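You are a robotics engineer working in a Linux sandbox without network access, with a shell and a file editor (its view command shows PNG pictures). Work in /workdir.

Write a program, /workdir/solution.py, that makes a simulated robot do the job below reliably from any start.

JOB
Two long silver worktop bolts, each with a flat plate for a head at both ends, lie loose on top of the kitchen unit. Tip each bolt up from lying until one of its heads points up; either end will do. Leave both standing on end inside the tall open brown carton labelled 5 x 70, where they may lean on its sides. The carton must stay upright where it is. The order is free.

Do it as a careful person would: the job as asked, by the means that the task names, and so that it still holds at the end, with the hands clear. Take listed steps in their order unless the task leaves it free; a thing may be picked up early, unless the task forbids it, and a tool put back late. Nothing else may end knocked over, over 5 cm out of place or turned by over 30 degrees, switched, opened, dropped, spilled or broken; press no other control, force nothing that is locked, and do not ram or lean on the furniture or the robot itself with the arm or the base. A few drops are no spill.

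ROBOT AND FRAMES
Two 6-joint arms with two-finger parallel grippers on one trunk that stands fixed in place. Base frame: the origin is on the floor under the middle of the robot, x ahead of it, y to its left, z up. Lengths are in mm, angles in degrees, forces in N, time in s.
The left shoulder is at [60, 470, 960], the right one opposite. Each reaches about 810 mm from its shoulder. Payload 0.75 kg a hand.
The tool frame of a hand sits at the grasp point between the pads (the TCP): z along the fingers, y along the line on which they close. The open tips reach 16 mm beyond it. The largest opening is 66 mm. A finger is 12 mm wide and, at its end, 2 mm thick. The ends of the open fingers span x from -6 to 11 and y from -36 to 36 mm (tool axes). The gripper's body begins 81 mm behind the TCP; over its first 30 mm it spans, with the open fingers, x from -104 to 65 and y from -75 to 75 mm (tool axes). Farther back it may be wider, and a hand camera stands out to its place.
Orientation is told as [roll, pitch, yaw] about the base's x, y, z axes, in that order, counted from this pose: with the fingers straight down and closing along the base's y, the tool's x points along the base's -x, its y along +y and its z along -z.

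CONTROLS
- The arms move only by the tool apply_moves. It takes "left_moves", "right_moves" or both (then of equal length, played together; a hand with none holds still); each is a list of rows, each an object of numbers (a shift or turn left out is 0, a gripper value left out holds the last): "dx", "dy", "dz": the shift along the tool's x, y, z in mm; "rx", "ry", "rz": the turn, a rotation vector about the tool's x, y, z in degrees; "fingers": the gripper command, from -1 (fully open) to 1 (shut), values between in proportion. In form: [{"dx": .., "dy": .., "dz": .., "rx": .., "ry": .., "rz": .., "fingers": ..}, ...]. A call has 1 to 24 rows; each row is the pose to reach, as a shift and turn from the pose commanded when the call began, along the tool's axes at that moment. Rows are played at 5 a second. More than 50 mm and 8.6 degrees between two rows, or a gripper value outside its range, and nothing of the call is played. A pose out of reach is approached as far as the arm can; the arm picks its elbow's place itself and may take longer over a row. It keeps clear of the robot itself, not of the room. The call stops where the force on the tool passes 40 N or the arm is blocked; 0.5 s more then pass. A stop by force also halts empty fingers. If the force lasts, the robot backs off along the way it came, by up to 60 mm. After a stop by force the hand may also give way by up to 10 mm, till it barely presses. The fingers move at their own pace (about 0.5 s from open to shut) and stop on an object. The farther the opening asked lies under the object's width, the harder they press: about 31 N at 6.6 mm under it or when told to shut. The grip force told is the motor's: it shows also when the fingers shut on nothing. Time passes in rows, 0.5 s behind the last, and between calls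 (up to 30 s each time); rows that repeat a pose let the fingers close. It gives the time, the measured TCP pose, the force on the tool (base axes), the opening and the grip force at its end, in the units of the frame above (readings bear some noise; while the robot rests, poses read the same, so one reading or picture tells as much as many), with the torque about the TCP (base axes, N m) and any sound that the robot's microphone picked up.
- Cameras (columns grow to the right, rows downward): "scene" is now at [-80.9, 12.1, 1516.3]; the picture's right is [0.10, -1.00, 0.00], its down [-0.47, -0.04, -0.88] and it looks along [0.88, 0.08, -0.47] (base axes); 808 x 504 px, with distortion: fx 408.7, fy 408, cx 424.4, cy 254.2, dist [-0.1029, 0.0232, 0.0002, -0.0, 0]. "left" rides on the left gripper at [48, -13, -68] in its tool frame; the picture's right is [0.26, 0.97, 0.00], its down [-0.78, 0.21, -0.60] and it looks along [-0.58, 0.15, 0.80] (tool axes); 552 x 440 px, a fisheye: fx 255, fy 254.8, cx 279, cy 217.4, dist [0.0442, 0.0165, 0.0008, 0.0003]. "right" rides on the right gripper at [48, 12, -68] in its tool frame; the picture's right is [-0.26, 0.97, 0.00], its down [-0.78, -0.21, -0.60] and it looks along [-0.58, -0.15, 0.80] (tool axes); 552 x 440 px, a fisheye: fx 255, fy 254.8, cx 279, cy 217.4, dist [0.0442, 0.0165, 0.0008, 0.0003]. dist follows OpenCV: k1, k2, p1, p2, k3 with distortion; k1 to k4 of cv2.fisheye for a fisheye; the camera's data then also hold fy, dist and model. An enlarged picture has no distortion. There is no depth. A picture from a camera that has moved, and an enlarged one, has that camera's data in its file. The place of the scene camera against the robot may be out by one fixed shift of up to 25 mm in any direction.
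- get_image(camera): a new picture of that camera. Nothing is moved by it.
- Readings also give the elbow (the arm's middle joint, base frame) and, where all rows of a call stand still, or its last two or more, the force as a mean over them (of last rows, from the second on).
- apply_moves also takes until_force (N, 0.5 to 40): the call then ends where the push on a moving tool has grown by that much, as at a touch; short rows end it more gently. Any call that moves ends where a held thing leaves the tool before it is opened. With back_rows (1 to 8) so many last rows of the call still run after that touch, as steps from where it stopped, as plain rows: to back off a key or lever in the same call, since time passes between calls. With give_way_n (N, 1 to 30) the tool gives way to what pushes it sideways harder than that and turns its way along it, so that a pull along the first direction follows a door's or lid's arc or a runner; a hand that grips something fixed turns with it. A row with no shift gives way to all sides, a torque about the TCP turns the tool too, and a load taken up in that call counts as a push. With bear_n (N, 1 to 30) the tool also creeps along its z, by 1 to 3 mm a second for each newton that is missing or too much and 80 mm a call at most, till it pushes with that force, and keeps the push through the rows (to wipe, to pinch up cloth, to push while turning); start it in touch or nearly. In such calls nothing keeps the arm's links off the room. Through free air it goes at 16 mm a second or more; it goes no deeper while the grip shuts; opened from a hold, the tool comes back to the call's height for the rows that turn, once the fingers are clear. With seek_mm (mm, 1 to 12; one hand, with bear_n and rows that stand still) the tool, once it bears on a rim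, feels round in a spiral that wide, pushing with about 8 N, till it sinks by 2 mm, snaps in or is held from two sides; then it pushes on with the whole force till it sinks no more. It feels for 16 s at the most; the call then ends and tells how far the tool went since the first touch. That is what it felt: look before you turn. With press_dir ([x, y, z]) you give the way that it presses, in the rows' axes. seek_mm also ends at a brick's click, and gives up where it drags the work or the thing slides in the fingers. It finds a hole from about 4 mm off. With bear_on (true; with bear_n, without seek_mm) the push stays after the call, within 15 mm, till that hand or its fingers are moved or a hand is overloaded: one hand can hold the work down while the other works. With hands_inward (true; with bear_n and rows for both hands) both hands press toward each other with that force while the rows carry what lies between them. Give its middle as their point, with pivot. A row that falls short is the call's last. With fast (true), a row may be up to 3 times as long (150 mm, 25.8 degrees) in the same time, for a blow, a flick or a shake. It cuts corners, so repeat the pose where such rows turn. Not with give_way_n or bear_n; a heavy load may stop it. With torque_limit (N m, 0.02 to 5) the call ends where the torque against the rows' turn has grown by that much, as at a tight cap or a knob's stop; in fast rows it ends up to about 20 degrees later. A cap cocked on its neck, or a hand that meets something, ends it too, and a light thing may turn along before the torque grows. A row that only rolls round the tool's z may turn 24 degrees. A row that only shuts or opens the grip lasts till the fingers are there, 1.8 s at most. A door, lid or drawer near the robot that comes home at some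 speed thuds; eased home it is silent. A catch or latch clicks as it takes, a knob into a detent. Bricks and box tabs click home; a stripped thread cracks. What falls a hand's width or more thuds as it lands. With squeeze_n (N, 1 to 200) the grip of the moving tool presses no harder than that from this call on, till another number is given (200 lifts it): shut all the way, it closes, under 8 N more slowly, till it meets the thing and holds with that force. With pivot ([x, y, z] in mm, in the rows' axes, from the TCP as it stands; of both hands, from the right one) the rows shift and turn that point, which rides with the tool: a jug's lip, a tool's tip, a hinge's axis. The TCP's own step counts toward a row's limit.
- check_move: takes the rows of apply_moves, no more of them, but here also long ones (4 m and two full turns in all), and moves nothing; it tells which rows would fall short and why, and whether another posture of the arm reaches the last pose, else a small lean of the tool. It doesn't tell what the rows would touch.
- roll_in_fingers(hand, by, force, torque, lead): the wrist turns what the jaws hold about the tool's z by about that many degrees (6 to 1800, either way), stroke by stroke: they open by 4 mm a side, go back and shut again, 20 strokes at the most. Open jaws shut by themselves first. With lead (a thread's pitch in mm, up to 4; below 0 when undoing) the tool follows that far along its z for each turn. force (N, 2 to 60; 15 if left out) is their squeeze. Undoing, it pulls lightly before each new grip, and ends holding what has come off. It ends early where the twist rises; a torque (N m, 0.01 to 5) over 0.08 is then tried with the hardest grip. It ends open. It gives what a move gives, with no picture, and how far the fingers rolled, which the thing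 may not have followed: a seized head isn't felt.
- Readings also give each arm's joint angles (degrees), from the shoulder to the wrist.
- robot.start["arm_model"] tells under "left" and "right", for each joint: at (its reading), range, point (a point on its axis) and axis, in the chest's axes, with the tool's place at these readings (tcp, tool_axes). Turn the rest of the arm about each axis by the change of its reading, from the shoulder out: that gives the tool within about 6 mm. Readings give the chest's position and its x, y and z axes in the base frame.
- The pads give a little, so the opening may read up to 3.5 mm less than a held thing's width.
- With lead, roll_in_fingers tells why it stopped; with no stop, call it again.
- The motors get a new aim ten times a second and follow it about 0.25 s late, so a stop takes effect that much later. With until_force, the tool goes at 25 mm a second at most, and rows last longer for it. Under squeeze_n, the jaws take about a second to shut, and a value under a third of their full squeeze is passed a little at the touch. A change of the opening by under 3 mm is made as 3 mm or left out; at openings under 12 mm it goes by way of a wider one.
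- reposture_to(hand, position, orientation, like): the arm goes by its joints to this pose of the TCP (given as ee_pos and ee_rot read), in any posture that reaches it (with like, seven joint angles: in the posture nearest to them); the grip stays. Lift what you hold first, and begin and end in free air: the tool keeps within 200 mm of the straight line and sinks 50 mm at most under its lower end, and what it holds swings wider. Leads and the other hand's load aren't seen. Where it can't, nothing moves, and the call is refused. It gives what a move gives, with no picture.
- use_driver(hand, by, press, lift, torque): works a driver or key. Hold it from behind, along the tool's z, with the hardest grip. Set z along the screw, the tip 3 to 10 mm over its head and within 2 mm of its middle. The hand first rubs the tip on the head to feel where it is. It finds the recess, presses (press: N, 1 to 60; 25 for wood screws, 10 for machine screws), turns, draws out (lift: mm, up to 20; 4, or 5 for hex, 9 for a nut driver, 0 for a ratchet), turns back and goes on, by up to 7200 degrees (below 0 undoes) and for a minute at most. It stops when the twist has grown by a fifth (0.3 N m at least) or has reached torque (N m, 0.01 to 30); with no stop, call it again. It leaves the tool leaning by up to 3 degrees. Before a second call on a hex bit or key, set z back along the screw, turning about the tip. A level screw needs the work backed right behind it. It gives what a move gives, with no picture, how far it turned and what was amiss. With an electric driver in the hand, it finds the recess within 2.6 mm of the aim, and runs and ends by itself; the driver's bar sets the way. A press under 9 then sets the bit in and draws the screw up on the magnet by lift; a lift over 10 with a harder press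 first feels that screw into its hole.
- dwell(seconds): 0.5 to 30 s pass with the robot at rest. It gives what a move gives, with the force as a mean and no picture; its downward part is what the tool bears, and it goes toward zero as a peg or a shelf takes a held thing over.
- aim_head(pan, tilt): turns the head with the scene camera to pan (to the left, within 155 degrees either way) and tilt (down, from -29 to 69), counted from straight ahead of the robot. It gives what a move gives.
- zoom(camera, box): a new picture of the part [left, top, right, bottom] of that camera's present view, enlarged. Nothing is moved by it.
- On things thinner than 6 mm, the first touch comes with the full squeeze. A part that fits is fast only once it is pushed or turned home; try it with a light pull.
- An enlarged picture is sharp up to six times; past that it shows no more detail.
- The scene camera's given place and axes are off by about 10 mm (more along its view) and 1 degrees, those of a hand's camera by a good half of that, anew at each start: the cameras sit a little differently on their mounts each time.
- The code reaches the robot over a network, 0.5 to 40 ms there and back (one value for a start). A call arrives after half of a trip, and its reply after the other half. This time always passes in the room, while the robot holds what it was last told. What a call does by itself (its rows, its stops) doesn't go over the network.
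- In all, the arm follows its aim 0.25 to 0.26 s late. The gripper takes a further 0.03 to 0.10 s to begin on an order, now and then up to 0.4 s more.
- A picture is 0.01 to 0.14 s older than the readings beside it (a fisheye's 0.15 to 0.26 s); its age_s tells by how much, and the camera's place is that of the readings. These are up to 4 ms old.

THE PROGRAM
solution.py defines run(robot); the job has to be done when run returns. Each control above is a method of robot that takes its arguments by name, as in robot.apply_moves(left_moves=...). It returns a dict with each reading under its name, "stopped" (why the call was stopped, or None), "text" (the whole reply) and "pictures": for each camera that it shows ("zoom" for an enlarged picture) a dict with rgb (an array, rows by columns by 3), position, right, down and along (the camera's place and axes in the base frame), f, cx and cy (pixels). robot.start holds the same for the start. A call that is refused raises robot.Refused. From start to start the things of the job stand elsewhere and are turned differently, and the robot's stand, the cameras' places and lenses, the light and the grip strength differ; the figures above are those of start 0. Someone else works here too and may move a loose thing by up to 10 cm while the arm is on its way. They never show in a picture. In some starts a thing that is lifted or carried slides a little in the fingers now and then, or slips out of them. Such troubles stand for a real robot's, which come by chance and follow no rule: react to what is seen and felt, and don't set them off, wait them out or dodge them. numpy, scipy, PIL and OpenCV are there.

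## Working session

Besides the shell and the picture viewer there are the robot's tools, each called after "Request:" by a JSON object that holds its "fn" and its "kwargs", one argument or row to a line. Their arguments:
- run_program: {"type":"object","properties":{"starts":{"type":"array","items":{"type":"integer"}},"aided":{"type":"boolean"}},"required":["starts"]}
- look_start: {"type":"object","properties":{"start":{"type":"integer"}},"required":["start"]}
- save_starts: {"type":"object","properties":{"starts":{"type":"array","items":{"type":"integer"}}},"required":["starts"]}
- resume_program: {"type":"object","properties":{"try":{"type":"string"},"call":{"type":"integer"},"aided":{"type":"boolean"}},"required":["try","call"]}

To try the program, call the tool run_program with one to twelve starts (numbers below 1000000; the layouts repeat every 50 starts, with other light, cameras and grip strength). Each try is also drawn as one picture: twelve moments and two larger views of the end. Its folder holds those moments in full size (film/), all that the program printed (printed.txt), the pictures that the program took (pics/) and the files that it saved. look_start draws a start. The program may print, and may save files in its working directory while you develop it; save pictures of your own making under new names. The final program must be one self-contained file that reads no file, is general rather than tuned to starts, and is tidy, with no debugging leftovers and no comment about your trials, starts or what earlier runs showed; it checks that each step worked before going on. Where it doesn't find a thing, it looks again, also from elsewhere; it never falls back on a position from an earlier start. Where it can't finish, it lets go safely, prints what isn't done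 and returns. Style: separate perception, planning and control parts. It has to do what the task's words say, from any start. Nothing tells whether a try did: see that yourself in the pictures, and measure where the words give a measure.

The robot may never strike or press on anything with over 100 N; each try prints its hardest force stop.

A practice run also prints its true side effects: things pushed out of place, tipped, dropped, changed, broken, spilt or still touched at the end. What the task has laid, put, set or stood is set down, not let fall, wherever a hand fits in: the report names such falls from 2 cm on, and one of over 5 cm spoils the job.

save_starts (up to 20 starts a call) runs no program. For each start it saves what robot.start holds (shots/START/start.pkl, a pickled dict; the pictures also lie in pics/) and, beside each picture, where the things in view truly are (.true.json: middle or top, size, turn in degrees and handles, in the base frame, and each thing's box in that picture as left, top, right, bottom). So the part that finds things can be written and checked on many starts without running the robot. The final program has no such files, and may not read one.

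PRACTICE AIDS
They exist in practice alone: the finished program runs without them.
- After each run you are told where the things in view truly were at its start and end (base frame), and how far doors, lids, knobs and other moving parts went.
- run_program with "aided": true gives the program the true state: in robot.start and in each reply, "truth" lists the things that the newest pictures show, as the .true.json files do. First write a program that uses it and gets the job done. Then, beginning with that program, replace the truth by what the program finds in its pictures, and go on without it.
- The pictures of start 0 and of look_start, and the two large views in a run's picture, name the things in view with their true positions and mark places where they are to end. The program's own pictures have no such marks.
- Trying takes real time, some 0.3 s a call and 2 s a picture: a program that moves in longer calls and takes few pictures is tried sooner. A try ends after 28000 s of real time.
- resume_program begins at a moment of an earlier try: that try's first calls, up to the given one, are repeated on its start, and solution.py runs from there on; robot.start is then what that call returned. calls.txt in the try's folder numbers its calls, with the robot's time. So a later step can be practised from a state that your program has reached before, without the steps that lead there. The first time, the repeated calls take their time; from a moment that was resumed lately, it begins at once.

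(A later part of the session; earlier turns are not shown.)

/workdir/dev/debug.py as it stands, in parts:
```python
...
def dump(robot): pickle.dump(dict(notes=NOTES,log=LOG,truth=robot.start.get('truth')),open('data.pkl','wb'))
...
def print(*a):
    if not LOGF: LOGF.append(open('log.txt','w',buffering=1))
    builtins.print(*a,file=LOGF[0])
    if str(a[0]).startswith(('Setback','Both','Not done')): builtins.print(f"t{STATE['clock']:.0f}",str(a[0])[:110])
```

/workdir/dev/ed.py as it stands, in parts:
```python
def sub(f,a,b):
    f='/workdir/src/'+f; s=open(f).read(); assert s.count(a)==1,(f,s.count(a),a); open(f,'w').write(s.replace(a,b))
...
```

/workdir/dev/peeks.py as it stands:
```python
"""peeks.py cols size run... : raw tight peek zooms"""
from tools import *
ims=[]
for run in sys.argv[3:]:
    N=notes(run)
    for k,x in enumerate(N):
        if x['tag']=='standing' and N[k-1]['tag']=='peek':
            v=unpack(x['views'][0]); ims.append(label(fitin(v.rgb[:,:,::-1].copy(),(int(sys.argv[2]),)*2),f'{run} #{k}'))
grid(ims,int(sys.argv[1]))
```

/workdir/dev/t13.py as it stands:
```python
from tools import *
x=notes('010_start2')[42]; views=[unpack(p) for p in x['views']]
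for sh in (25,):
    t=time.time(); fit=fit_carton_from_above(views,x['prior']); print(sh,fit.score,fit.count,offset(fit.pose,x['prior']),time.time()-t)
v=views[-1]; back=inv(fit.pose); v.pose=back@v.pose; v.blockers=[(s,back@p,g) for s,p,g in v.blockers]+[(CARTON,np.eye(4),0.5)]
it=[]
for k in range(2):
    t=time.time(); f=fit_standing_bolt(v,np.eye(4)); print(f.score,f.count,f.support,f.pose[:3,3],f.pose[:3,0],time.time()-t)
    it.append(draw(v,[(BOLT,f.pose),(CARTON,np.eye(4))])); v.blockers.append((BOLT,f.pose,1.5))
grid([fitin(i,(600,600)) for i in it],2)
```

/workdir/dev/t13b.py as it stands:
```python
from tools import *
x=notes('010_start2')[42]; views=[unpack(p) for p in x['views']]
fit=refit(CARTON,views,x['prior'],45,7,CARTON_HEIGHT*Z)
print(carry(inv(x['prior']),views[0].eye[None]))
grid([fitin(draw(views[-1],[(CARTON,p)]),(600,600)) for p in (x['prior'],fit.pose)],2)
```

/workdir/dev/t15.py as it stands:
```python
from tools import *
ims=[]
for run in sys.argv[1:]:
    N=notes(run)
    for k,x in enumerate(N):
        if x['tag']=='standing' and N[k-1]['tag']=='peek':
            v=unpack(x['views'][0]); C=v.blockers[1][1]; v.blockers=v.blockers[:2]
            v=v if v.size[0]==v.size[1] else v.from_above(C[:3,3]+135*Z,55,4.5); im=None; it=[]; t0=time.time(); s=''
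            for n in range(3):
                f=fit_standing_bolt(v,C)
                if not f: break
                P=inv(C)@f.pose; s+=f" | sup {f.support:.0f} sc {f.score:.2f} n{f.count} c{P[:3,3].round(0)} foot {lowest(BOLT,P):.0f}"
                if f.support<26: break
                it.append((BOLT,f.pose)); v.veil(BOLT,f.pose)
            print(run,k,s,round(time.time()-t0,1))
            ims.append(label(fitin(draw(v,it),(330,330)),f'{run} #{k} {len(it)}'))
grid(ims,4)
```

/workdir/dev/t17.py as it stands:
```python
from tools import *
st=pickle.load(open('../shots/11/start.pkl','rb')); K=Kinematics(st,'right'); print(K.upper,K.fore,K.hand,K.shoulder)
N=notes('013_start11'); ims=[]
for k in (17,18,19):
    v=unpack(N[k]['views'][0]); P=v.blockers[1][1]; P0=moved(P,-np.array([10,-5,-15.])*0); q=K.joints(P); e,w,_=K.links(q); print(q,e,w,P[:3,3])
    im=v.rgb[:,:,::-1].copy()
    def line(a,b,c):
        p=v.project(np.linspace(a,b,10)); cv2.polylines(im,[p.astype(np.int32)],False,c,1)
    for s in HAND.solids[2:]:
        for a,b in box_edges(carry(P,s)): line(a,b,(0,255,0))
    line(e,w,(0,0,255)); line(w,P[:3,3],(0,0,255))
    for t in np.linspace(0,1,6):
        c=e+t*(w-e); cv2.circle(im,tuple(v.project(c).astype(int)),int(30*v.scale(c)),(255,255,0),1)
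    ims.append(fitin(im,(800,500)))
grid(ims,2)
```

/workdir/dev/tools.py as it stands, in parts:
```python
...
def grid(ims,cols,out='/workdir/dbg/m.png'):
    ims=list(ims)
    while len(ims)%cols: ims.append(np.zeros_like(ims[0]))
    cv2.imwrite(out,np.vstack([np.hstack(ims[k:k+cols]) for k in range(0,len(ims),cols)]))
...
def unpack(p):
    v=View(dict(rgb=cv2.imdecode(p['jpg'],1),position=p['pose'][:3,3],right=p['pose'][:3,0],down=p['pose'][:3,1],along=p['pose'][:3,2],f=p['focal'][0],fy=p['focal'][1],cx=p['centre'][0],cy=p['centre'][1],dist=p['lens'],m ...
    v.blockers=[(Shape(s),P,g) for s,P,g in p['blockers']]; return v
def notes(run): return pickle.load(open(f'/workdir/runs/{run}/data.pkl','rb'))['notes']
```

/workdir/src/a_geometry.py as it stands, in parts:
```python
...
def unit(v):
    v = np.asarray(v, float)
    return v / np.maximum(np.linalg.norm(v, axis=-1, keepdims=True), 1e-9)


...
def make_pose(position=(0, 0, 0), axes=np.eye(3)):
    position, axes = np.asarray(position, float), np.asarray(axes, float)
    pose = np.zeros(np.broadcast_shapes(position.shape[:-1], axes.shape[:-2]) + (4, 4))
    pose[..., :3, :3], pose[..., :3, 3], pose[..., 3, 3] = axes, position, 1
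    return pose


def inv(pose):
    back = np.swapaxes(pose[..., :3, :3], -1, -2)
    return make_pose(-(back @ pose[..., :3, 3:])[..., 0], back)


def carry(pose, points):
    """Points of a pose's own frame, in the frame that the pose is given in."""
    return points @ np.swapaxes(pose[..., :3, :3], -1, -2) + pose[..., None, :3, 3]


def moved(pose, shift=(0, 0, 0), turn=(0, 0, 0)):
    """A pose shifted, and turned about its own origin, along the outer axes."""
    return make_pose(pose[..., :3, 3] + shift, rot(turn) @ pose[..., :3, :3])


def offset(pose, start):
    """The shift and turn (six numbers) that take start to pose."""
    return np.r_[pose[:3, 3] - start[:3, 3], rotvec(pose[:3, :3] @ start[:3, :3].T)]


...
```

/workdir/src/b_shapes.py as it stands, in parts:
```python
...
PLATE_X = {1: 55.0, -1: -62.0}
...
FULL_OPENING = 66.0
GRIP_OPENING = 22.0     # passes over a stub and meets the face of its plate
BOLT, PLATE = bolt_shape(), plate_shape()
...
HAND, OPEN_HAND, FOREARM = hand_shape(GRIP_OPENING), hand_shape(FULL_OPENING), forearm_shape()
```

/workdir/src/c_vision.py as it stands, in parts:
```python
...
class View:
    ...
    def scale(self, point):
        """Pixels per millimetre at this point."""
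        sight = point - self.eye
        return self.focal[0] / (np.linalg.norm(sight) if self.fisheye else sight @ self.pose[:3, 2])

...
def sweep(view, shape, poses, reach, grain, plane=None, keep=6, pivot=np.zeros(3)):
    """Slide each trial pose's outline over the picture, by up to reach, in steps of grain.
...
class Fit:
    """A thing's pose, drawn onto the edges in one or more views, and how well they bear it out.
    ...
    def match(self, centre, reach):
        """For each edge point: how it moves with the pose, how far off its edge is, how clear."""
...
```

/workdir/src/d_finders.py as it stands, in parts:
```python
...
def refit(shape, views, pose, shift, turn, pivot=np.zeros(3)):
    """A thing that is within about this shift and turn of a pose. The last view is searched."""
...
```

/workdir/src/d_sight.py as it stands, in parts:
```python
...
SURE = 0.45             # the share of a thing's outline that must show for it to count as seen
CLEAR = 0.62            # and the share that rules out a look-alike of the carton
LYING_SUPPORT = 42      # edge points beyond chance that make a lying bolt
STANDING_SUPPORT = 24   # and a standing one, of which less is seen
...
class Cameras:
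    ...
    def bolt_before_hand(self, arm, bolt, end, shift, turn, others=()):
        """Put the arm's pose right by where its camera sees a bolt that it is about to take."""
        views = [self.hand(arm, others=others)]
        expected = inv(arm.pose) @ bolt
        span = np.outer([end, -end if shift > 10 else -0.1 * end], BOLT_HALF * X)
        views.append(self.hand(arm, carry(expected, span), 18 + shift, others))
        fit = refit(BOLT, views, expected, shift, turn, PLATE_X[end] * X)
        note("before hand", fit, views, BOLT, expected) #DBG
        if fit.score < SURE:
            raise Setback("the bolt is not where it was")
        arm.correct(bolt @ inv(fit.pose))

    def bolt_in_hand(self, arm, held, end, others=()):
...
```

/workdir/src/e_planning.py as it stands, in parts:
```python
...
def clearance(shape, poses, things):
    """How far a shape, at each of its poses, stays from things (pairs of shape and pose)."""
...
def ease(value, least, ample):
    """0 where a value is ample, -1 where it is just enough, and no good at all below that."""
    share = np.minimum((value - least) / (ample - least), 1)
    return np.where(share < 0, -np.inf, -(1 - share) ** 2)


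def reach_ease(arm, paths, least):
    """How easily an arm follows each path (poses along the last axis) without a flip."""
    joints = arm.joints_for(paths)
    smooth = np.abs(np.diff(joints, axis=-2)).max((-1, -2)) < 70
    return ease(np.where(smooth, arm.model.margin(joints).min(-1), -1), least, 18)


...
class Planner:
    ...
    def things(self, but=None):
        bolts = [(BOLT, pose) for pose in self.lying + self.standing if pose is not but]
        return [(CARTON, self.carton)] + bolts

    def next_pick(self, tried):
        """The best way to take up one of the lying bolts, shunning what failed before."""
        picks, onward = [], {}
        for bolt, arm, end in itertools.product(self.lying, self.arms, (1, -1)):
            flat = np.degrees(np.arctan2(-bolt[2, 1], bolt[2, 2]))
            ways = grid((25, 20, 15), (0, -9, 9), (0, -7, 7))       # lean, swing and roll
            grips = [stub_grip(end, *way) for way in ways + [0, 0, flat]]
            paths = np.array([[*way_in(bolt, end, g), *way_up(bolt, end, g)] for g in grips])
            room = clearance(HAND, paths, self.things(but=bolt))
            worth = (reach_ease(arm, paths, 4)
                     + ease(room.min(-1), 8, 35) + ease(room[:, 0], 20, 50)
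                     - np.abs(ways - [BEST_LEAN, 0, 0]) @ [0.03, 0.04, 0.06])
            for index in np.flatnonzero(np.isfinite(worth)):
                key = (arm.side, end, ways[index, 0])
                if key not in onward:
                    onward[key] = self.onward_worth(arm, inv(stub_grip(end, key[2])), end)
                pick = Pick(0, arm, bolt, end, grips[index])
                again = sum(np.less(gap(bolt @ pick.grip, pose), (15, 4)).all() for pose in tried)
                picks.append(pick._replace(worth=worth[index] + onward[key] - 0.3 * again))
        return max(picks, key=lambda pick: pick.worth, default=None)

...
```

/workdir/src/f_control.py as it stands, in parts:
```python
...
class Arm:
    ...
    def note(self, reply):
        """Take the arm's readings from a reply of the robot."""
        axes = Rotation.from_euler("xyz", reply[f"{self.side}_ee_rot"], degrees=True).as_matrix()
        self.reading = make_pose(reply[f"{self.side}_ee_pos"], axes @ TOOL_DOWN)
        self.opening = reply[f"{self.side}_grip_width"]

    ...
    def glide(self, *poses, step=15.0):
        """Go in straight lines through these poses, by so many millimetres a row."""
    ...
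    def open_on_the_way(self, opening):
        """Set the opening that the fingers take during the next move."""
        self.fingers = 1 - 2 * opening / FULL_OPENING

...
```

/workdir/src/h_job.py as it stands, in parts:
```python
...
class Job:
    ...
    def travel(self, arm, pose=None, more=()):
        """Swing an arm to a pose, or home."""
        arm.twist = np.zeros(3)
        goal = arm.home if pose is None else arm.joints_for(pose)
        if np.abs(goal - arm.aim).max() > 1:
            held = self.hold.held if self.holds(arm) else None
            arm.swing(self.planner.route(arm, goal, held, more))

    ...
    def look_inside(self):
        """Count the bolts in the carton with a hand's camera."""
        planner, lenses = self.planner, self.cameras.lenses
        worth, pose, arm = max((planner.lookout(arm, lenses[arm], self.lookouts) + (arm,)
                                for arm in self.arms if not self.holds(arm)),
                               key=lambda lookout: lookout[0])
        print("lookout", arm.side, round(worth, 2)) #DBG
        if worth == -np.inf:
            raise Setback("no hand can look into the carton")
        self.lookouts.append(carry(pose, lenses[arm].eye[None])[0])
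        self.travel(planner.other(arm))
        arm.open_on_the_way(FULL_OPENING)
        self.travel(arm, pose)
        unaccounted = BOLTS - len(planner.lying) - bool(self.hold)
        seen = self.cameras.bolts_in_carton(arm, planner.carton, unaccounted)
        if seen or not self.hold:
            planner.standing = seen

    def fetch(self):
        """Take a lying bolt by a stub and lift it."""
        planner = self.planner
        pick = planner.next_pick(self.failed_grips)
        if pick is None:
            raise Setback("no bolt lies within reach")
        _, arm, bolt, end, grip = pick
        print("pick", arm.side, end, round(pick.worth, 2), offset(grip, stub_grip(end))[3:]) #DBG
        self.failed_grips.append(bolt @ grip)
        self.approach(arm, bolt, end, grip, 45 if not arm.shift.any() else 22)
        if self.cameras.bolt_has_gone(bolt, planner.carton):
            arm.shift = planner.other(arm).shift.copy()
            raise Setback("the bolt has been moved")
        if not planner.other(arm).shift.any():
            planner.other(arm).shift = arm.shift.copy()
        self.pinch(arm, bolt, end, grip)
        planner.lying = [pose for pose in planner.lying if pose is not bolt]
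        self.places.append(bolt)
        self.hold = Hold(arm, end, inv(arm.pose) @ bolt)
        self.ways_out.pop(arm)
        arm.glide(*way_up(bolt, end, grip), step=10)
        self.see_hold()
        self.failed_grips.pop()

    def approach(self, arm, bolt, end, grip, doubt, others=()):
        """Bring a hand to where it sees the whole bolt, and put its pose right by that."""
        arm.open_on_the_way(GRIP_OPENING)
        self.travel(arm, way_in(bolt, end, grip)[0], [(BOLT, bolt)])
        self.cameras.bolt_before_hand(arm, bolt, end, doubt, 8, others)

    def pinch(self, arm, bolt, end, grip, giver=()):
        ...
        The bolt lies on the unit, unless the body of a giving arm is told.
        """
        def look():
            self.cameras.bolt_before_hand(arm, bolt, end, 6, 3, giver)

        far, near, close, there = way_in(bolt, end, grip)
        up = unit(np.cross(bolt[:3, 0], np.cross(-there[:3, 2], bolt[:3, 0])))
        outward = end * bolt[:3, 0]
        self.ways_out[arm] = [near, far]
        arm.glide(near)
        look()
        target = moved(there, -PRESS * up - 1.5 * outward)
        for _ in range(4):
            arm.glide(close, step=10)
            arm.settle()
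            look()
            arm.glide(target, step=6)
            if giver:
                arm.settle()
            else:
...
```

```bash
cd /workdir/dev && cat tools.py; grep -l "grid(" *.py | tr '\n' ' '
```

```text
import pickle,glob,time,json,sys
import numpy as np
np.set_printoptions(precision=2,suppress=True,linewidth=170)
LOG=[]
def note(*a): pass
for f in sorted(glob.glob('/workdir/src/*.py')): exec(compile(open(f).read(),f,'exec'))
def draw(view,items,up=1):
    im=view.rgb[:,:,::-1].copy()
    if up!=1: im=cv2.resize(im,None,fx=up,fy=up,interpolation=cv2.INTER_CUBIC)
    for shape,pose in items:
        pts,px,n=view.outline(shape,pose); use=view.inside(px)&view.unblocked(pts)
        if not use.any(): continue
        e,m=view.nearest_edges(px[use],n[use],1.0)
        for p,nn,mm in zip((px[use]+.5)*up-.5,n[use],m):
            t=nn[::-1]*[-1,1]*1.5*up
            cv2.line(im,tuple(np.round((p-t)*16).astype(int)),tuple(np.round((p+t)*16).astype(int)),(0,255,0) if mm>0.4 else (0,0,255),1,cv2.LINE_AA,4)
    return im
def crop(view,im,shape,pose,size,pad=12):
    px=view.project(carry(pose,shape.corners)); lo=np.clip(px.min(0)-pad,0,view.size-20).astype(int); hi=np.clip(px.max(0)+pad,lo+20,view.size).astype(int)
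    k=im.shape[1]/view.size[0]; c=im[int(lo[1]*k):int(hi[1]*k),int(lo[0]*k):int(hi[0]*k)]
    return fitin(c,size)
def fitin(c,size):
    s=min(size[0]/c.shape[1],size[1]/c.shape[0]); c=cv2.resize(c,(max(1,int(c.shape[1]*s)),max(1,int(c.shape[0]*s))),interpolation=cv2.INTER_AREA if s<1 else cv2.INTER_CUBIC)
    return np.pad(c,((0,size[1]-c.shape[0]),(0,size[0]-c.shape[1]),(0,0)))
def grid(ims,cols,out='/workdir/dbg/m.png'):
    ims=list(ims)
    while len(ims)%cols: ims.append(np.zeros_like(ims[0]))
    cv2.imwrite(out,np.vstack([np.hstack(ims[k:k+cols]) for k in range(0,len(ims),cols)]))
def label(im,t): cv2.putText(im,t,(3,14),0,0.45,(0,255,255),1,cv2.LINE_AA); return im
def true_carton(t):
    R=rot(t['yaw']*Z); return make_pose(np.array([*t['centre'][:2],945.])-4*R[:,1],R)
def true_bolt(t): return make_pose(t['centre'],rot(t['yaw']*Z))
def load_pic(f):
    d=json.load(open(f[:-3]+'json')); d['rgb']=cv2.imread(f)[:,:,::-1].copy(); return d

R0=np.diag([-1.,1,-1])
def read_pose(r,side): return make_pose(r[side+'_ee_pos'],Rotation.from_euler('xyz',r[side+'_ee_rot'],degrees=True).as_matrix()@R0)
def unpack(p):
    v=View(dict(rgb=cv2.imdecode(p['jpg'],1),position=p['pose'][:3,3],right=p['pose'][:3,0],down=p['pose'][:3,1],along=p['pose'][:3,2],f=p['focal'][0],fy=p['focal'][1],cx=p['centre'][0],cy=p['centre'][1],dist=p['lens'],model='fisheye' if p['fisheye'] else ''))
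    v.blockers=[(Shape(s),P,g) for s,P,g in p['blockers']]; return v
def notes(run): return pickle.load(open(f'/workdir/runs/{run}/data.pkl','rb'))['notes']
peeks.py show.py t1.py t13.py t13b.py t15.py t17.py t3.py t4.py t6b.py t7.py t9.py t9b.py t9c.py tools.py 
```

```bash
cd /workdir/dev && sed -i 's/\bgrid(/montage(/g' peeks.py show.py t1.py t13.py t13b.py t15.py t17.py t3.py t4.py t6b.py t7.py t9.py t9b.py t9c.py tools.py && python show.py 2 700 016_74:4 :4r :16 :4:0r
```

```text
(no output)
```

View /workdir/dbg/m.png

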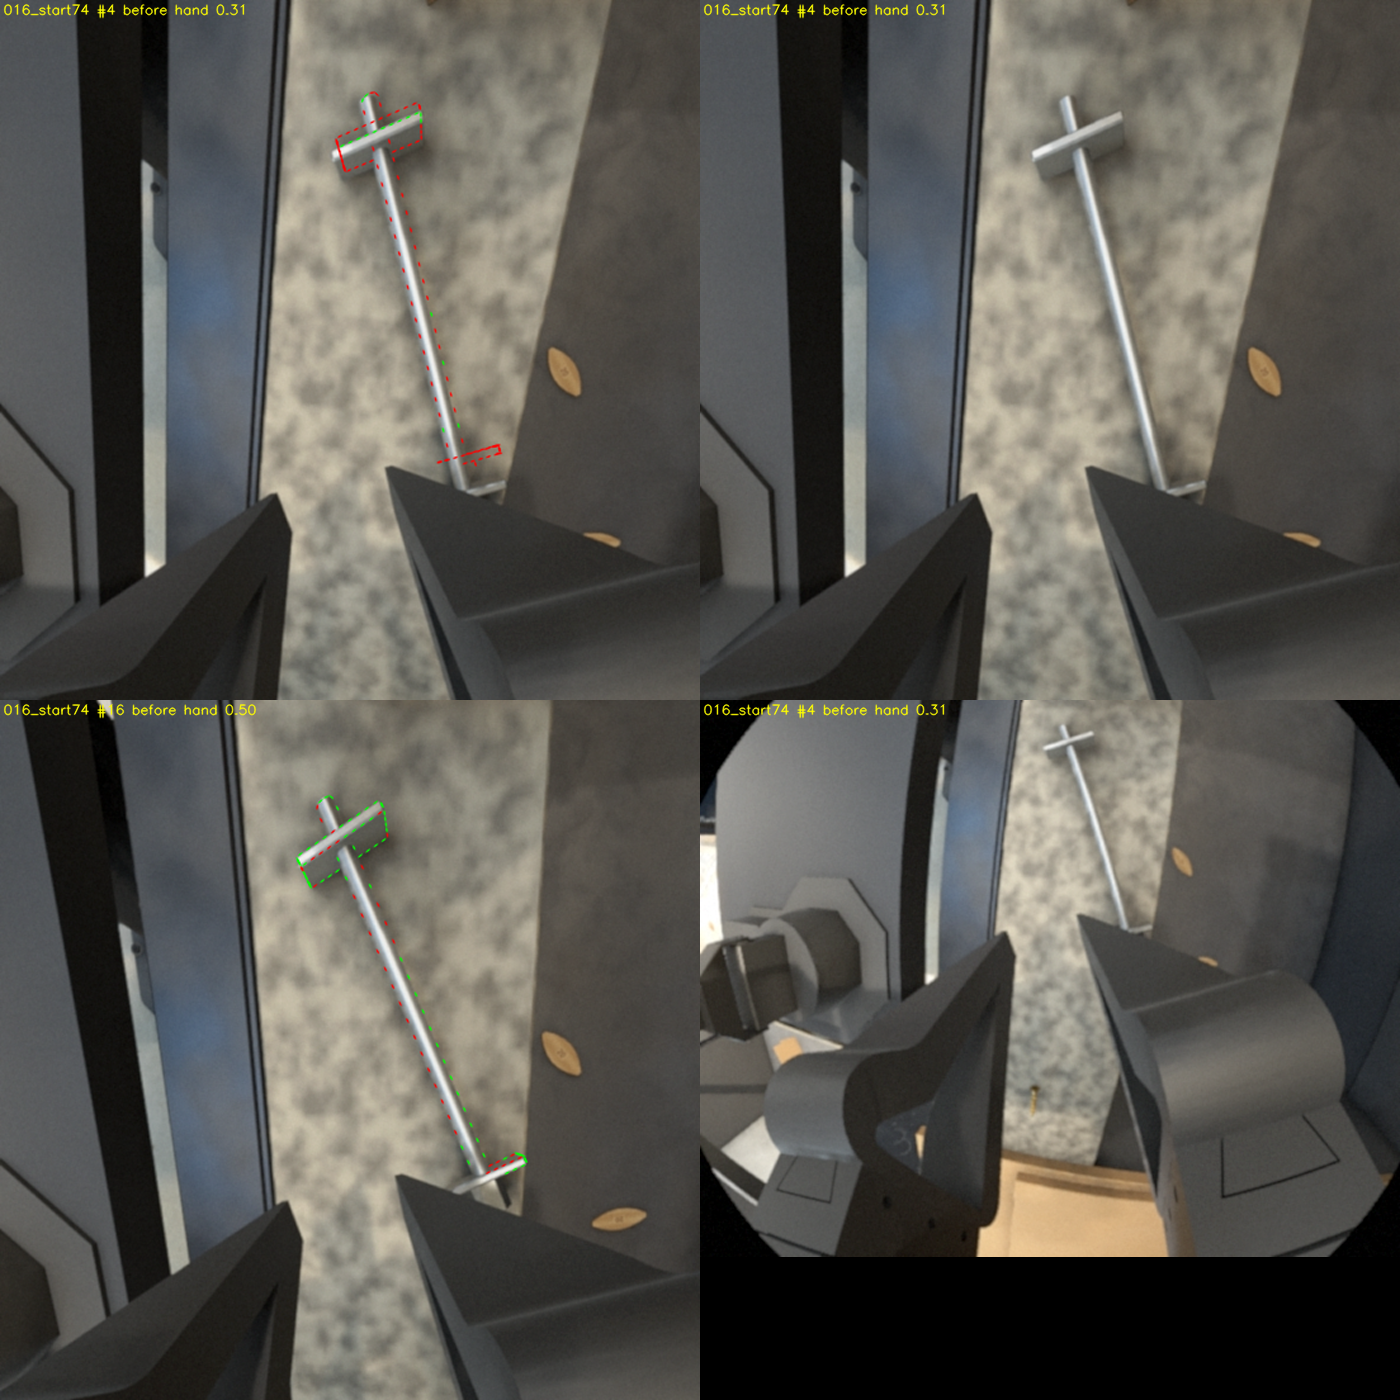

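```bash
cd /workdir/dev && cat > t22.py <<'E'
"""first looks of a hand at a bolt: compare searches"""
from tools import *
import os
def first_looks():
    for d in sorted(glob.glob('/workdir/runs/01[2-9]_start*'))+sorted(glob.glob('/workdir/runs/0[2-9]?_start*')):
        if not os.path.exists(d+'/data.pkl'): continue
        run=os.path.basename(d); ns=notes(run); lines=open(d+'/log.txt').read().splitlines() if os.path.exists(d+'/log.txt') else []
        for i,l in enumerate(lines):
            if l.startswith('pick') and i+1<len(lines) and 'before hand' in lines[i+1]:
                k=int(lines[i+1].split()[0][1:]); yield run,k,int(l.split()[2]),ns[k]
if __name__=='__main__':
    out=[(r,k,e,{a:b for a,b in n.items()}) for r,k,e,n in first_looks()]
    pickle.dump(out,open('/workdir/dbg/first.pkl','wb'))
    for r,k,e,n in out: print(r,k,e,round(n['score'],2),offset(n['pose'],n['prior']).round(0))
E
python t22.py
```

```text
012_start0 4 -1 0.59 [ 1.  8. -6. -0.  1.  0.]
012_start0 18 -1 0.65 [-17.  -5.  -8.  -2.   1.  -1.]
012_start0 50 -1 0.66 [ 5. -3. -1.  1.  4. -3.]
012_start2 4 -1 0.63 [-6.  5. -2.  0.  1. -1.]
012_start2 53 1 0.66 [ 5. -3. -7. -1.  0.  1.]
012_start3 4 -1 0.74 [ 22.  -3. -31.   3.   4.   1.]
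012_start3 36 -1 0.65 [-2. -1.  5. -0. -0. -1.]
012_start3 52 -1 0.49 [-15.  -2.  -2.   0.  -3.  -1.]
012_start4 4 -1 0.61 [-10. -22.   3.   1.  -0.  -3.]
012_start4 42 1 0.65 [ 1.  2. -4.  1. -0. -1.]
012_start4 61 1 0.67 [ 2. -2.  1.  0.  1. -2.]
012_start5 4 -1 0.64 [-22.   7.   2.  -1.  -2.  -3.]
012_start5 33 -1 0.66 [-2. -4. -3.  0. -0. -1.]
012_start6 4 -1 0.59 [ 17.   2. -22.  -2.   0.  -0.]
012_start6 39 -1 0.58 [ 0. -3.  1. -0. -0. -2.]
012_start6 45 -1 0.65 [-1. -1.  0.  0. -1. -2.]
013_start10 4 1 0.61 [ 8. 29. -1.  0. -1. -0.]
013_start10 10 1 0.63 [-4.  0.  4. -1.  1. -1.]
013_start11 4 1 0.64 [-10.  11. -19.  -1.  -2.  -1.]
013_start11 10 1 0.69 [-5.  2.  0. -1. -1. -2.]
013_start12 4 1 0.54 [-19.   0.   0.  -2.  -1.   3.]
013_start12 10 1 0.64 [-2.  3. -5. -1. -0.  3.]
013_start12 41 1 0.59 [ 6.  3. -6. -3.  2.  0.]
013_start13 4 1 0.6 [22. -3. -3.  1.  2. -0.]
013_start13 10 1 0.6 [-1. -2. 11.  2. -3. -0.]
013_start13 47 -1 0.64 [-6. -6.  9. -1.  0.  4.]
013_start14 4 -1 0.67 [  6.  -2. -20.  -1.   2.  -1.]
013_start14 33 1 0.61 [-13.  -5.   1.  -0.  -4.   4.]
013_start7 4 -1 0.65 [ 3. 22. -3.  0. -1.  0.]
013_start7 33 1 0.61 [-2.  7.  5.  2.  1.  3.]
013_start8 4 1 0.59 [-20.  -7. -15.   0.   1.   1.]
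013_start8 33 -1 0.45 [-24. -11.   2.  -3.  -3.   1.]
013_start8 43 -1 0.52 [ 7.  5. 17. -2. -5.  2.]
013_start8 51 -1 0.52 [-3. -4. 17. -1. -2.  2.]
013_start8 57 -1 0.57 [ 5.  2. 19. -3. -2.  0.]
013_start8 62 -1 0.51 [  4. -11.   8.  -2.   0.   1.]
013_start8 67 -1 0.52 [-16.  28.  -3. -10.  -3.  -2.]
013_start8 72 -1 0.6 [-3. -8. -8.  0. -1.  2.]
013_start8 77 -1 0.36 [13. 26. 13. -4.  1.  3.]
013_start8 80 -1 0.59 [-5. 19.  5. -5. -2.  1.]
013_start8 85 -1 0.56 [-15.   9.  -8.  -3.   1.   1.]
013_start9 4 1 0.64 [-36.   8.   5.  -2.  -4.  -4.]
013_start9 33 1 0.61 [12. -1. -3.  1.  4. -1.]
014_start10 4 1 0.62 [ 9. 29. -0.  0. -1. -0.]
014_start10 32 -1 0.64 [17. -1.  1.  1.  2. -1.]
014_start11 4 1 0.68 [ 13.  -8. -12.  -1.  -1.  -0.]
014_start11 51 1 0.66 [-10.   5.   1.  -2.  -1.  -2.]
014_start11 146 1 0.62 [-9.  2. -0. -2. -1. -2.]
014_start17 4 -1 0.63 [ 1. -4.  5. -1. -0.  1.]
014_start17 32 1 0.63 [-2. -9. -3.  2.  0. -2.]
014_start22 4 1 0.62 [10. -4. 13. -2.  1. -2.]
014_start22 13 1 0.7 [-0.  7. -1. -2.  0. -3.]
014_start22 43 -1 0.61 [-3. -8. -1.  2.  1. -3.]
014_start27 4 1 0.54 [ -9. -17.  -5.  -2.  -1.   3.]
014_start27 12 1 0.69 [-4. -1.  1. -1. -1.  1.]
014_start27 40 -1 0.63 [-2. -9.  3.  3. -1.  2.]
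014_start8 4 1 0.61 [15. 33.  1. -2. -0.  0.]
014_start8 12 1 0.6 [ 8.  2.  0. -0.  0.  1.]
014_start8 40 1 0.59 [ 1.  2.  1. -3.  0. -1.]
014_start8 49 1 0.58 [ 4.  1. -0. -1. -1.  0.]
015_start15 4 -1 0.69 [19. 19. 13.  0. -1. -4.]
015_start15 34 1 0.55 [-0.  0. -8.  2. -1. -1.]
015_start15 40 1 0.6 [-5. -4.  2.  2. -1. -1.]
015_start16 4 1 0.54 [ 11. -16.   9.  -0.  -1.   1.]
015_start16 37 -1 0.62 [16.  1. -7. -3.  4. -0.]
015_start18 4 1 0.63 [  3.  -5. -15.  -1.   1.   3.]
015_start18 37 1 0.61 [-25.   3.   7.  -3.  -4.  -4.]
015_start19 4 1 0.66 [-1.  4. -5. -1. -0. -1.]
015_start19 36 1 0.63 [-5.  6. -2. -1. -3.  3.]
015_start20 4 -1 0.71 [11.  8. -6.  0. -1. -0.]
015_start20 12 -1 0.69 [-1. -0.  2. -1.  0. -1.]
015_start20 40 -1 0.56 [20.  7. -7. -0.  1.  2.]
015_start21 4 -1 0.61 [-17. -17.  -1.  -3.  -0.   0.]
015_start21 13 -1 0.65 [ 2.  9. -0. -2. -1. -0.]
015_start21 46 -1 0.64 [  3. -16.  -6.   2.  -0.   4.]
015_start23 4 1 0.64 [23. -2.  6. -1.  2.  2.]
015_start23 32 -1 0.71 [-7. -1.  3. -1. -1. -0.]
015_start23 40 -1 0.74 [-1. -0. -2. -1. -1. -1.]
015_start24 4 1 0.52 [ -6.  -0. -15.  -1.   2.  -4.]
015_start24 37 -1 0.61 [10. -3.  3. -0. -2. -1.]
015_start25 4 1 0.77 [16. -0. -4.  1.  1.  2.]
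015_start25 11 1 0.69 [-1. -2. -0.  2.  1.  2.]
015_start25 41 1 0.62 [ 10.  -1. -14.   3.   4.   1.]
015_start25 48 1 0.59 [ 8. -7.  0.  3.  2.  2.]
015_start61 4 1 0.64 [-18. -20.   2.  -1.  -4.  -0.]
015_start61 12 1 0.7 [-11.  -3.  -1.  -2.  -1.  -1.]
015_start61 45 1 0.63 [-5.  5.  3. -2.  0.  1.]
016_start26 4 1 0.51 [ -8. -43.  21.   0.  -3.   1.]
016_start26 11 1 0.55 [  5.   4. -21.  -1.   1.   1.]
016_start28 4 1 0.65 [-16.  23.   8.   1.   0.  -1.]
016_start68 4 1 0.66 [10. 13. -3. -2.  1.  2.]
016_start74 4 1 0.31 [ 8. 30.  2. -0. -2. -4.]
016_start74 8 1 0.35 [  4.  31. -16.  -0.  -0.  -5.]
016_start74 12 1 0.26 [11. 30. 13. -1.  1. -4.]
016_start74 16 1 0.5 [ 10.  28. -15.  -0.   4.  -4.]
```

```bash
cd /workdir/dev && cat > t23.py <<'E'
from tools import *
data=pickle.load(open('/workdir/dbg/first.pkl','rb'))
def refit2(shape, views, pose, shift, turn, pivot, keep):
    view, spot = views[-1], make_pose(carry(pose, pivot[None])[0])
    sight = unit(spot[:3, 3] - view.eye)
    turns = grid(*[(0, -0.7, 0.7)] * 3) * turn
    if turn > 5: turns = np.vstack([turns, turns[1:] / 2])
    depths = np.arange(-(shift // 10), shift // 10 + 1) * 10 * shift / max(shift, 10)
    seeds = [moved(spot, depth * sight, vector) @ inv(spot) @ pose for vector in turns for depth in depths]
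    grain = max(0.5, 1.6 / view.scale(spot[:3, 3]))
    starts = sweep(view, shape, seeds, shift + 4, grain, None, keep, pivot)
    fits=[Fit(shape,views,s,[shift / 2] * 3 + [turn / 2] * 3, pose, pivot) for s in starts]
    return fits
for r,k,e,n in data:
    if not r.startswith('016') and n['score']>0.55 or '013_start8' in r: continue
    views=[unpack(v) for v in n['views']]; pv=PLATE_X[e]*X
    t=time.time(); fits=refit2(BOLT,views,n['prior'],45,8,pv,24); t=time.time()-t
    print(r,k,round(n['score'],2),f'{t:.1f}s',' '.join(f'{f.score:.2f}' for f in fits))
    b=max(fits[:8],key=lambda f:f.support); g=refit(BOLT,views,b.pose,20,5,pv)
    print('     second stage',round(g.score,2),offset(g.pose,n['prior']).round(0), 'best of 24', offset(max(fits,key=lambda f:f.support).pose,n['prior']).round(0))
E
python t23.py
```

```text
012_start3 52 0.49 2.8s 0.46 0.49 0.46 0.46 0.38 0.46 0.46 0.46 0.61 0.47 0.38 0.38 0.39 0.46 0.39 0.45 0.42 0.40 0.39 0.42 0.44 0.44 0.47 0.59
     second stage 0.61 [-12.  -2.  -6.   1.   0.  -1.] best of 24 [-12.  -1.  -6.  -1.   0.  -2.]
013_start12 4 0.54 2.0s 0.53 0.52 0.41 0.53 0.46 0.54 0.45 0.43 0.53 0.42 0.33 0.47 0.36 0.47 0.40 0.44 0.48 0.29 0.38 0.38 0.36 0.50 0.48 0.54
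     second stage 0.63 [-17.   0.  -3.  -2.  -1.   3.] best of 24 [-19.   0.   0.  -2.  -1.   3.]
014_start27 4 0.54 2.1s 0.54 0.48 0.53 0.51 0.48 0.54 0.51 0.45 0.50 0.40 0.51 0.51 0.44 0.50 0.43 0.35 0.28 0.44 0.23 0.48 0.43 0.27 0.29 0.25
     second stage 0.6 [ -9. -20.  -5.  -2.  -1.   1.] best of 24 [ -9. -17.  -5.  -2.  -1.   3.]
015_start15 34 0.55 2.5s 0.54 0.54 0.54 0.41 0.55 0.37 0.46 0.54 0.49 0.45 0.44 0.41 0.45 0.50 0.42 0.49 0.50 0.40 0.42 0.43 0.41 0.35 0.39 0.49
     second stage 0.54 [-0.  0. -8.  2. -1. -0.] best of 24 [-0.  0. -8.  2. -1. -0.]
015_start16 4 0.54 2.1s 0.47 0.54 0.49 0.43 0.47 0.52 0.40 0.41 0.61 0.37 0.38 0.44 0.40 0.50 0.43 0.48 0.46 0.54 0.42 0.54 0.55 0.41 0.37 0.51
     second stage 0.65 [  9. -16.  13.  -0.  -1.   1.] best of 24 [  8. -14.  13.   2.  -1.   0.]
015_start24 4 0.52 2.1s 0.52 0.52 0.51 0.52 0.47 0.51 0.37 0.45 0.38 0.47 0.35 0.46 0.47 0.44 0.38 0.38 0.41 0.46 0.43 0.37 0.28 0.44 0.28 0.37
     second stage 0.55 [ -4.  -0. -19.  -1.   2.  -4.] best of 24 [ -6.  -0. -15.  -1.   2.  -4.]
016_start26 4 0.51 2.1s 0.51 0.41 0.44 0.40 0.47 0.47 0.35 0.42 0.41 0.37 0.34 0.31 0.43 0.42 0.35 0.39 0.43 0.36 0.51 0.35 0.34 0.48 0.39 0.33
     second stage 0.57 [-11. -43.  27.  -1.  -3.   0.] best of 24 [ -8. -43.  21.   0.  -3.   1.]
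016_start26 11 0.55 2.6s 0.55 0.54 0.55 0.54 0.55 0.44 0.42 0.47 0.46 0.45 0.46 0.47 0.46 0.33 0.45 0.39 0.38 0.47 0.48 0.46 0.47 0.47 0.34 0.44
     second stage 0.55 [  5.   4. -22.   0.  -0.   1.] best of 24 [  5.   4. -22.  -0.  -0.   1.]
016_start28 4 0.65 2.1s 0.64 0.61 0.60 0.63 0.65 0.64 0.38 0.61 0.53 0.44 0.61 0.34 0.41 0.60 0.54 0.62 0.41 0.42 0.39 0.44 0.45 0.61 0.61 0.37
     second stage 0.65 [-16.  23.   8.   1.   1.  -1.] best of 24 [-16.  23.   8.   1.   0.  -1.]
016_start68 4 0.66 2.1s 0.65 0.66 0.65 0.60 0.65 0.55 0.53 0.51 0.59 0.58 0.58 0.55 0.59 0.61 0.36 0.37 0.65 0.37 0.57 0.40 0.56 0.48 0.39 0.44
     second stage 0.66 [10. 13. -3. -2.  1.  2.] best of 24 [10. 13. -3. -2.  1.  2.]
016_start74 4 0.31 2.1s 0.25 0.26 0.27 0.31 0.28 0.26 0.27 0.28 0.22 0.26 0.24 0.31 0.16 0.39 0.18 0.21 0.25 0.37 0.21 0.29 0.44 0.27 0.47 0.21
     second stage 0.45 [ 5. 28.  2. -1. -1. -4.] best of 24 [  4.  30. -12.   1.   2.  -5.]
016_start74 8 0.35 2.3s 0.26 0.22 0.35 0.24 0.25 0.22 0.25 0.26 0.27 0.24 0.32 0.37 0.23 0.21 0.23 0.20 0.19 0.29 0.29 0.25 0.23 0.20 0.30 0.30
     second stage 0.48 [  3.  28. -20.  -1.   1.  -5.] best of 24 [  4.  29. -20.  -1.   1.  -2.]
016_start74 12 0.26 2.0s 0.26 0.25 0.25 0.26 0.24 0.26 0.26 0.26 0.22 0.27 0.24 0.27 0.24 0.29 0.27 0.27 0.17 0.27 0.39 0.23 0.37 0.19 0.34 0.35
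     second stage 0.43 [ 8. 27.  6. -1.  0. -4.] best of 24 [ 7. 29. -6.  4.  2. -3.]
016_start74 16 0.5 1.9s 0.44 0.34 0.50 0.23 0.23 0.49 0.25 0.11 0.25 0.33 0.14 0.25 0.26 0.26 0.25 0.29 0.24 0.49 0.45 0.34 0.28 0.47 0.24 0.37
     second stage 0.5 [  9.  28. -20.  -1.   4.  -4.] best of 24 [ 10.  28. -15.  -0.   4.  -4.]
```

```bash
cd /workdir && python - <<'E'
import glob,re,collections,numpy as np
S=collections.defaultdict(list)
for f in sorted(glob.glob('runs/01[2-9]_start*/log.txt')):
    run=f.split('/')[1]
    for l in open(f):
        m=re.match(r'#(\d+) c\d+ t\d+ ([a-z ]+?) (\d\.\d\d) n(\d+)',l)
        if m: S[m[2]].append((float(m[3]),run.replace('_start','_')+':'+m[1],int(m[4])))
for k,v in S.items():
    v.sort(); a=np.array([x[0] for x in v])
    print(k,len(v),'pcts',np.percentile(a,[5,25,50,75]).round(2))
    print('   ',' '.join(f'{s:.2f}@{r}' for s,r,n in v[:26] if '013_8' not in r))
E
```

```text
carton 88 pcts [0.8  0.82 0.84 0.85]
    0.76@016_26:0 0.78@012_3:0 0.78@015_18:0 0.78@016_26:1 0.80@015_61:0 0.81@012_3:1 0.81@013_10:0 0.81@013_14:0 0.81@014_10:0 0.81@014_27:0 0.81@015_21:0 0.81@015_24:0 0.81@016_28:0 0.82@013_11:38 0.82@013_11:44 0.82@013_11:50 0.82@013_11:56 0.82@013_11:62 0.82@013_12:0 0.82@013_14:1 0.82@014_11:132 0.82@015_18:1 0.82@015_19:0 0.82@015_23:0 0.82@015_61:1 0.83@012_5:0
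lying 295 pcts [0.24 0.52 0.71 0.73]
    0.05@015_23:36 0.05@015_61:9 0.07@014_8:9 0.09@014_27:9 0.10@014_22:9 0.10@015_21:9 0.15@015_20:9 0.17@014_11:143 0.18@015_15:38 0.21@012_4:57 0.21@015_25:9 0.22@012_6:37 0.23@012_4:39 0.24@012_2:41 0.24@012_2:43 0.24@012_2:48 0.25@012_2:42 0.25@015_21:10 0.26@012_2:49 0.26@012_4:52 0.26@014_11:142 0.26@016_26:8 0.27@012_4:34 0.27@012_4:35 0.27@012_4:53 0.27@014_22:11
before hand 425 pcts [0.38 0.58 0.63 0.67]
    0.04@013_12:6 0.05@015_23:34 0.07@013_10:6 0.08@013_11:6 0.08@015_61:6 0.09@014_27:6 0.09@015_20:6 0.09@015_21:6 0.10@013_13:6 0.15@012_6:41 0.15@014_22:6 0.15@014_8:6 0.19@015_15:36 0.26@016_74:12 0.27@015_25:6 0.29@016_26:6 0.31@016_74:4 0.35@016_74:8
carton again 104 pcts [0.11 0.83 0.84 0.87]
    0.09@013_11:43 0.10@013_11:25 0.10@013_11:31 0.10@013_11:61 0.11@013_11:19 0.11@013_11:37 0.11@013_11:49 0.11@013_11:55 0.23@014_11:105 0.58@014_11:131 0.64@014_11:91 0.78@012_3:92 0.78@016_26:7 0.80@012_3:31 0.80@012_3:47 0.80@014_10:30 0.80@015_21:82 0.82@013_14:68 0.82@014_10:65 0.82@014_17:30 0.82@014_27:67 0.82@014_27:7 0.82@015_18:35 0.83@013_10:42 0.83@013_12:7 0.83@013_14:31
in hand 231 pcts [0.6  0.68 0.72 0.76]
    0.52@014_22:61 0.54@014_22:49 0.57@013_14:39 0.59@013_11:34 0.59@013_11:40 0.59@013_11:58 0.59@013_11:64 0.59@013_14:49 0.59@014_11:109 0.60@013_11:28 0.60@013_11:46 0.60@014_11:90 0.60@014_11:99 0.60@014_22:48 0.60@015_19:47 0.61@013_11:52 0.61@013_14:44 0.61@014_11:93 0.61@014_27:45 0.62@012_3:60 0.62@013_11:16 0.62@013_11:22 0.62@014_11:115 0.62@014_27:46
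register 823 pcts [0.61 0.78 0.81 0.84]
    0.00@013_11:18 0.00@013_11:24 0.00@013_11:30 0.00@013_11:36 0.00@013_11:42 0.00@013_11:48 0.00@013_11:54 0.00@013_11:60 0.00@013_11:66 0.00@014_11:110 0.00@014_11:20 0.00@014_11:67 0.00@014_11:73 0.00@015_61:22 0.08@014_11:112 0.21@014_11:101 0.33@014_11:94 0.35@014_11:22 0.36@014_11:102 0.41@014_11:100 0.45@013_11:35 0.45@013_11:41 0.45@013_11:65 0.45@014_11:65 0.46@013_11:23 0.46@013_11:29
stereo 256 pcts [0.44 0.64 0.7  0.74]
    0.00@012_0:43 0.00@012_6:89 0.00@013_14:27 0.00@013_7:27 0.00@013_7:56 0.00@015_61:40 0.02@015_24:66 0.15@014_11:46 0.29@014_17:27 0.33@014_11:104 0.33@014_11:85 0.36@014_11:174 0.43@012_5:27 0.44@015_25:82 0.46@013_14:61 0.46@014_11:130 0.47@015_61:70 0.48@015_15:29 0.49@012_2:32 0.49@013_9:27 0.50@013_9:56 0.50@014_8:35 0.51@013_10:38 0.51@014_10:61 0.51@014_8:74 0.51@015_19:59
peek 63 pcts [0.62 0.71 0.77 0.8 ]
    0.55@012_6:90 0.60@012_0:44 0.62@015_19:60 0.62@015_21:79 0.63@012_4:40 0.65@012_6:33 0.66@012_2:33 0.66@015_21:42 0.67@015_20:36 0.69@013_9:57 0.69@014_11:86 0.69@014_17:28 0.69@015_19:32 0.70@012_5:57 0.70@015_16:68 0.71@013_7:28 0.71@015_25:83 0.72@013_7:57 0.72@014_11:178 0.72@014_27:36 0.72@014_8:75 0.73@014_11:175 0.74@012_0:85 0.74@014_11:47 0.75@012_4:58 0.75@013_12:36
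standing 104 pcts [0.34 0.65 0.7  0.73]
    0.11@012_0:46 0.23@012_2:52 0.26@013_14:30 0.32@012_3:30 0.33@013_9:30 0.34@013_12:38 0.37@012_2:34 0.40@013_7:30 0.41@014_11:177 0.43@012_4:29 0.44@013_14:64 0.46@012_0:87 0.47@012_6:35 0.48@012_4:60 0.48@013_13:41 0.49@012_4:41 0.58@014_17:61 0.59@012_2:78 0.59@013_10:41 0.60@012_5:59 0.63@014_11:87 0.63@015_24:68 0.64@012_5:30 0.65@012_0:86 0.65@012_6:92
carton before hand 8 pcts [0.77 0.78 0.8  0.8 ]
    0.77@014_11:57 0.78@014_11:89 0.78@014_11:92 0.79@014_11:152 0.80@014_11:108 0.80@014_11:18 0.81@015_61:18 0.83@015_25:54
still lying 5 pcts [0.69 0.71 0.74 0.75]
    0.68@016_74:17 0.71@016_68:5 0.74@016_26:12 0.75@016_26:5 0.76@016_28:5
```

```bash
cd /workdir/dev && python - <<'E'
from ed import *
sub('d_sight.py','''        fit = refit(BOLT, views, expected, shift, turn, PLATE_X[end] * X)
        note("before hand", fit, views, BOLT, expected) #DBG
        if fit.score < SURE:
''','''        fit = refit(BOLT, views, expected, shift, turn, PLATE_X[end] * X)
        if shift > 10:
            fit = refit(BOLT, views, fit.pose, 20, 5, PLATE_X[end] * X)
        note("before hand", fit, views, BOLT, expected) #DBG
        if fit.score < LIKELY:
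''')
sub('d_sight.py','''CLEAR = 0.62            # and the share that rules out a look-alike of the carton
''','''LIKELY = 0.4            # the share that will do for a bolt that is looked at again and again
CLEAR = 0.62            # and the share that rules out a look-alike of the carton
''')
sub('h_job.py','''        self.failed_grips.append(bolt @ grip)
        self.approach(arm, bolt, end, grip, 45 if not arm.shift.any() else 22)
''','''        doubt = (22 if arm.shift.any() else 50) + 10 * min(len(self.failed_grips), 3)
        self.failed_grips.append(bolt @ grip)
        self.approach(arm, bolt, end, grip, doubt)
''')
sub('h_job.py','''        arm.open_on_the_way(GRIP_OPENING)
        self.travel(arm, way_in''','''        arm.open_on_the_way(FULL_OPENING)
        self.travel(arm, way_in''')
sub('h_job.py','''        self.ways_out[arm] = [near, far]
        arm.glide(near)
''','''        self.ways_out[arm] = [near, far]
        arm.open_on_the_way(GRIP_OPENING)
        arm.glide(near)
''')
sub('e_planning.py','''            room = clearance(HAND, paths, self.things(but=bolt))
            worth = (reach_ease(arm, paths, 4)
                     + ease(room.min(-1), 8, 35) + ease(room[:, 0], 20, 50)
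''','''            things = self.things(but=bolt)
            worth = (reach_ease(arm, paths, 4) + ease(clearance(HAND, paths, things).min(-1), 8, 35)
                     + ease(clearance(OPEN_HAND, paths[:, 0], things), 20, 50)
''')
E
cat t10.py; cd /workdir; grep -v '#DBG$' src/*.py | awk -F: '{l=$0; sub(/^[^:]*:/,"",l); if (length(l)>100) print $1": "l}'
```

```text
from tools import *
class R: pass
import os; ALL=os.environ.get('ALL')
def setup(s):
    st=pickle.load(open(f'../shots/{s}/start.pkl','rb')); r=R(); r.start=st
    tj=json.load(open(glob.glob(f'../shots/{s}/pics/*scene.true.json')[0])); tj=tj if isinstance(tj,list) else tj['things']
    arms=[Arm(r,'left'),Arm(r,'right')]; P=Planner(arms)
    P.carton=true_carton([t for t in tj if 'box' in t['name']][0]); P.lying=[true_bolt(t) for t in tj if 'bolt' in t['name']]
    pan=heading(P.carton[:3,3]-[-87,0,0]); P.head_eyes=np.array([-206.,0,1499])+119*level(pan+np.array([0,-40,40])); P.lenses=Cameras(r,arms).lenses
    return arms,P
def goto(P,A,pose,held=None):
    q=A.joints_for(pose); a0=A.aim; st=P.route(A,q,held); A.aim=q; A.reading=pose
    d=st[0]-(.8*a0+.2*q); return '~' if np.abs(d).max()>1 else ''
def put(A,pose): A.aim=A.joints_for(pose); A.reading=pose
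def lean_in(P,b,end):
    L=inv(P.carton)@b; foot=L[:3,3]-75*end*L[:3,0]; foot[2]=1.5; up=end*L[:3,0]; half=np.abs(L[:3,:3])@PLATE_HALF
    top=np.r_[np.sign(up[:2])*(CARTON_HALF-CARD-half[:2]),135]; new=unit(top-foot); R=rot(np.degrees(np.cross(up,new)))
    return P.carton@make_pose(foot+75*new,R@L[:3,:3])
def sim(arms,P):
    out=[]
    while P.lying:
        t0=time.time(); k=P.next_pick([]); t1=time.time()
        if k is None: out.append('NO PICK'); break
        A=k.arm; end=k.end; o=f'{A.side[0]}{end:+d} {k.worth:.2f} ({t1-t0:.1f}s)'
        try:
            o+=str(goto(P,A,way_in(k.bolt,end,k.grip)[0])); put(A,way_up(k.bolt,end,k.grip)[-1]); P.lying=[b for b in P.lying if b is not k.bolt]
            lean=np.degrees(np.arcsin(abs(k.grip[0,2]))); held=inv(stub_grip(end,5*round(lean/5)))
            pl=P.placing(A,held,end); ow=P.worth_by_other(A,end); o+=f' lean{lean:.0f} own {pl.worth:.2f} oth {ow:.2f}'
            if pl.worth<ow:
                t0=time.time(); h=P.handover(A,held,end); o+=f' HAND {h.worth:.2f} {(h.bolt[:3,3]-[P.carton[0,3],0,945]).round().tolist()} roll{np.degrees(np.arccos(h.bolt[2,2])):.0f} ({time.time()-t0:.1f}s)'
                o+=str(goto(P,A,h.bolt@inv(held),held)); B=P.other(A); o+=str(goto(P,B,way_in(h.bolt,-end,h.grip)[0])); put(B,h.bolt@h.grip)
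                put(A,way_off(h.bolt,end,inv(held))); o+=str(goto(P,A,A.model.pose(A.home)))
                A,held,end=B,inv(h.grip),-end; pl=P.placing(A,held,end)
            if pl.worth==-np.inf: out.append(o+' NO PLACE'); break
            L=inv(P.carton)@pl.bolt; foot=L[:3,3]-75*end*L[:3,0]
            o+=f' foot{foot.round().astype(int).tolist()} slant{angle_between(end*(pl.above@held)[:3,0],Z):.0f} room{P.room_to_walls(pl.inside@held).min():.0f}/{P.room_to_standing(np.linspace(np.vstack([[pl.above],pl.inside,pl.down[:-1]])@held,np.vstack([pl.inside,pl.down])@held,7)).min():.0f}'
            o+=str(goto(P,A,pl.beside,held))+f' side{pl.side:.0f} sight{pl.sight:.2f}'
            if pl.sight<.4 or ALL:
                B=P.other(A); t0=time.time(); w,pose=P.watch_post(B,P.lenses[B],held,pl); o+=f' WATCH {w:.2f} {(pose[:3,3]-P.carton[:3,3]).round()} ({time.time()-t0:.1f}s)'
                if w>-np.inf: o+=str(goto(P,B,pose)); goto(P,B,B.model.pose(B.home))
            put(A,pl.away); P.standing.append(lean_in(P,pl.bolt,end)); o+=str(goto(P,A,A.model.pose(A.home)))
        except Setback as e: out.append(o+' '+str(e)); break
        out.append(o)
    return out
if __name__=='__main__':
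    for s in map(int,sys.argv[1:]):
        arms,P=setup(s); print(s,P.carton[:2,3].round(),round(heading(P.carton[:3,0]))); 
        for o in sim(arms,P): print('    ',o,flush=True)
```

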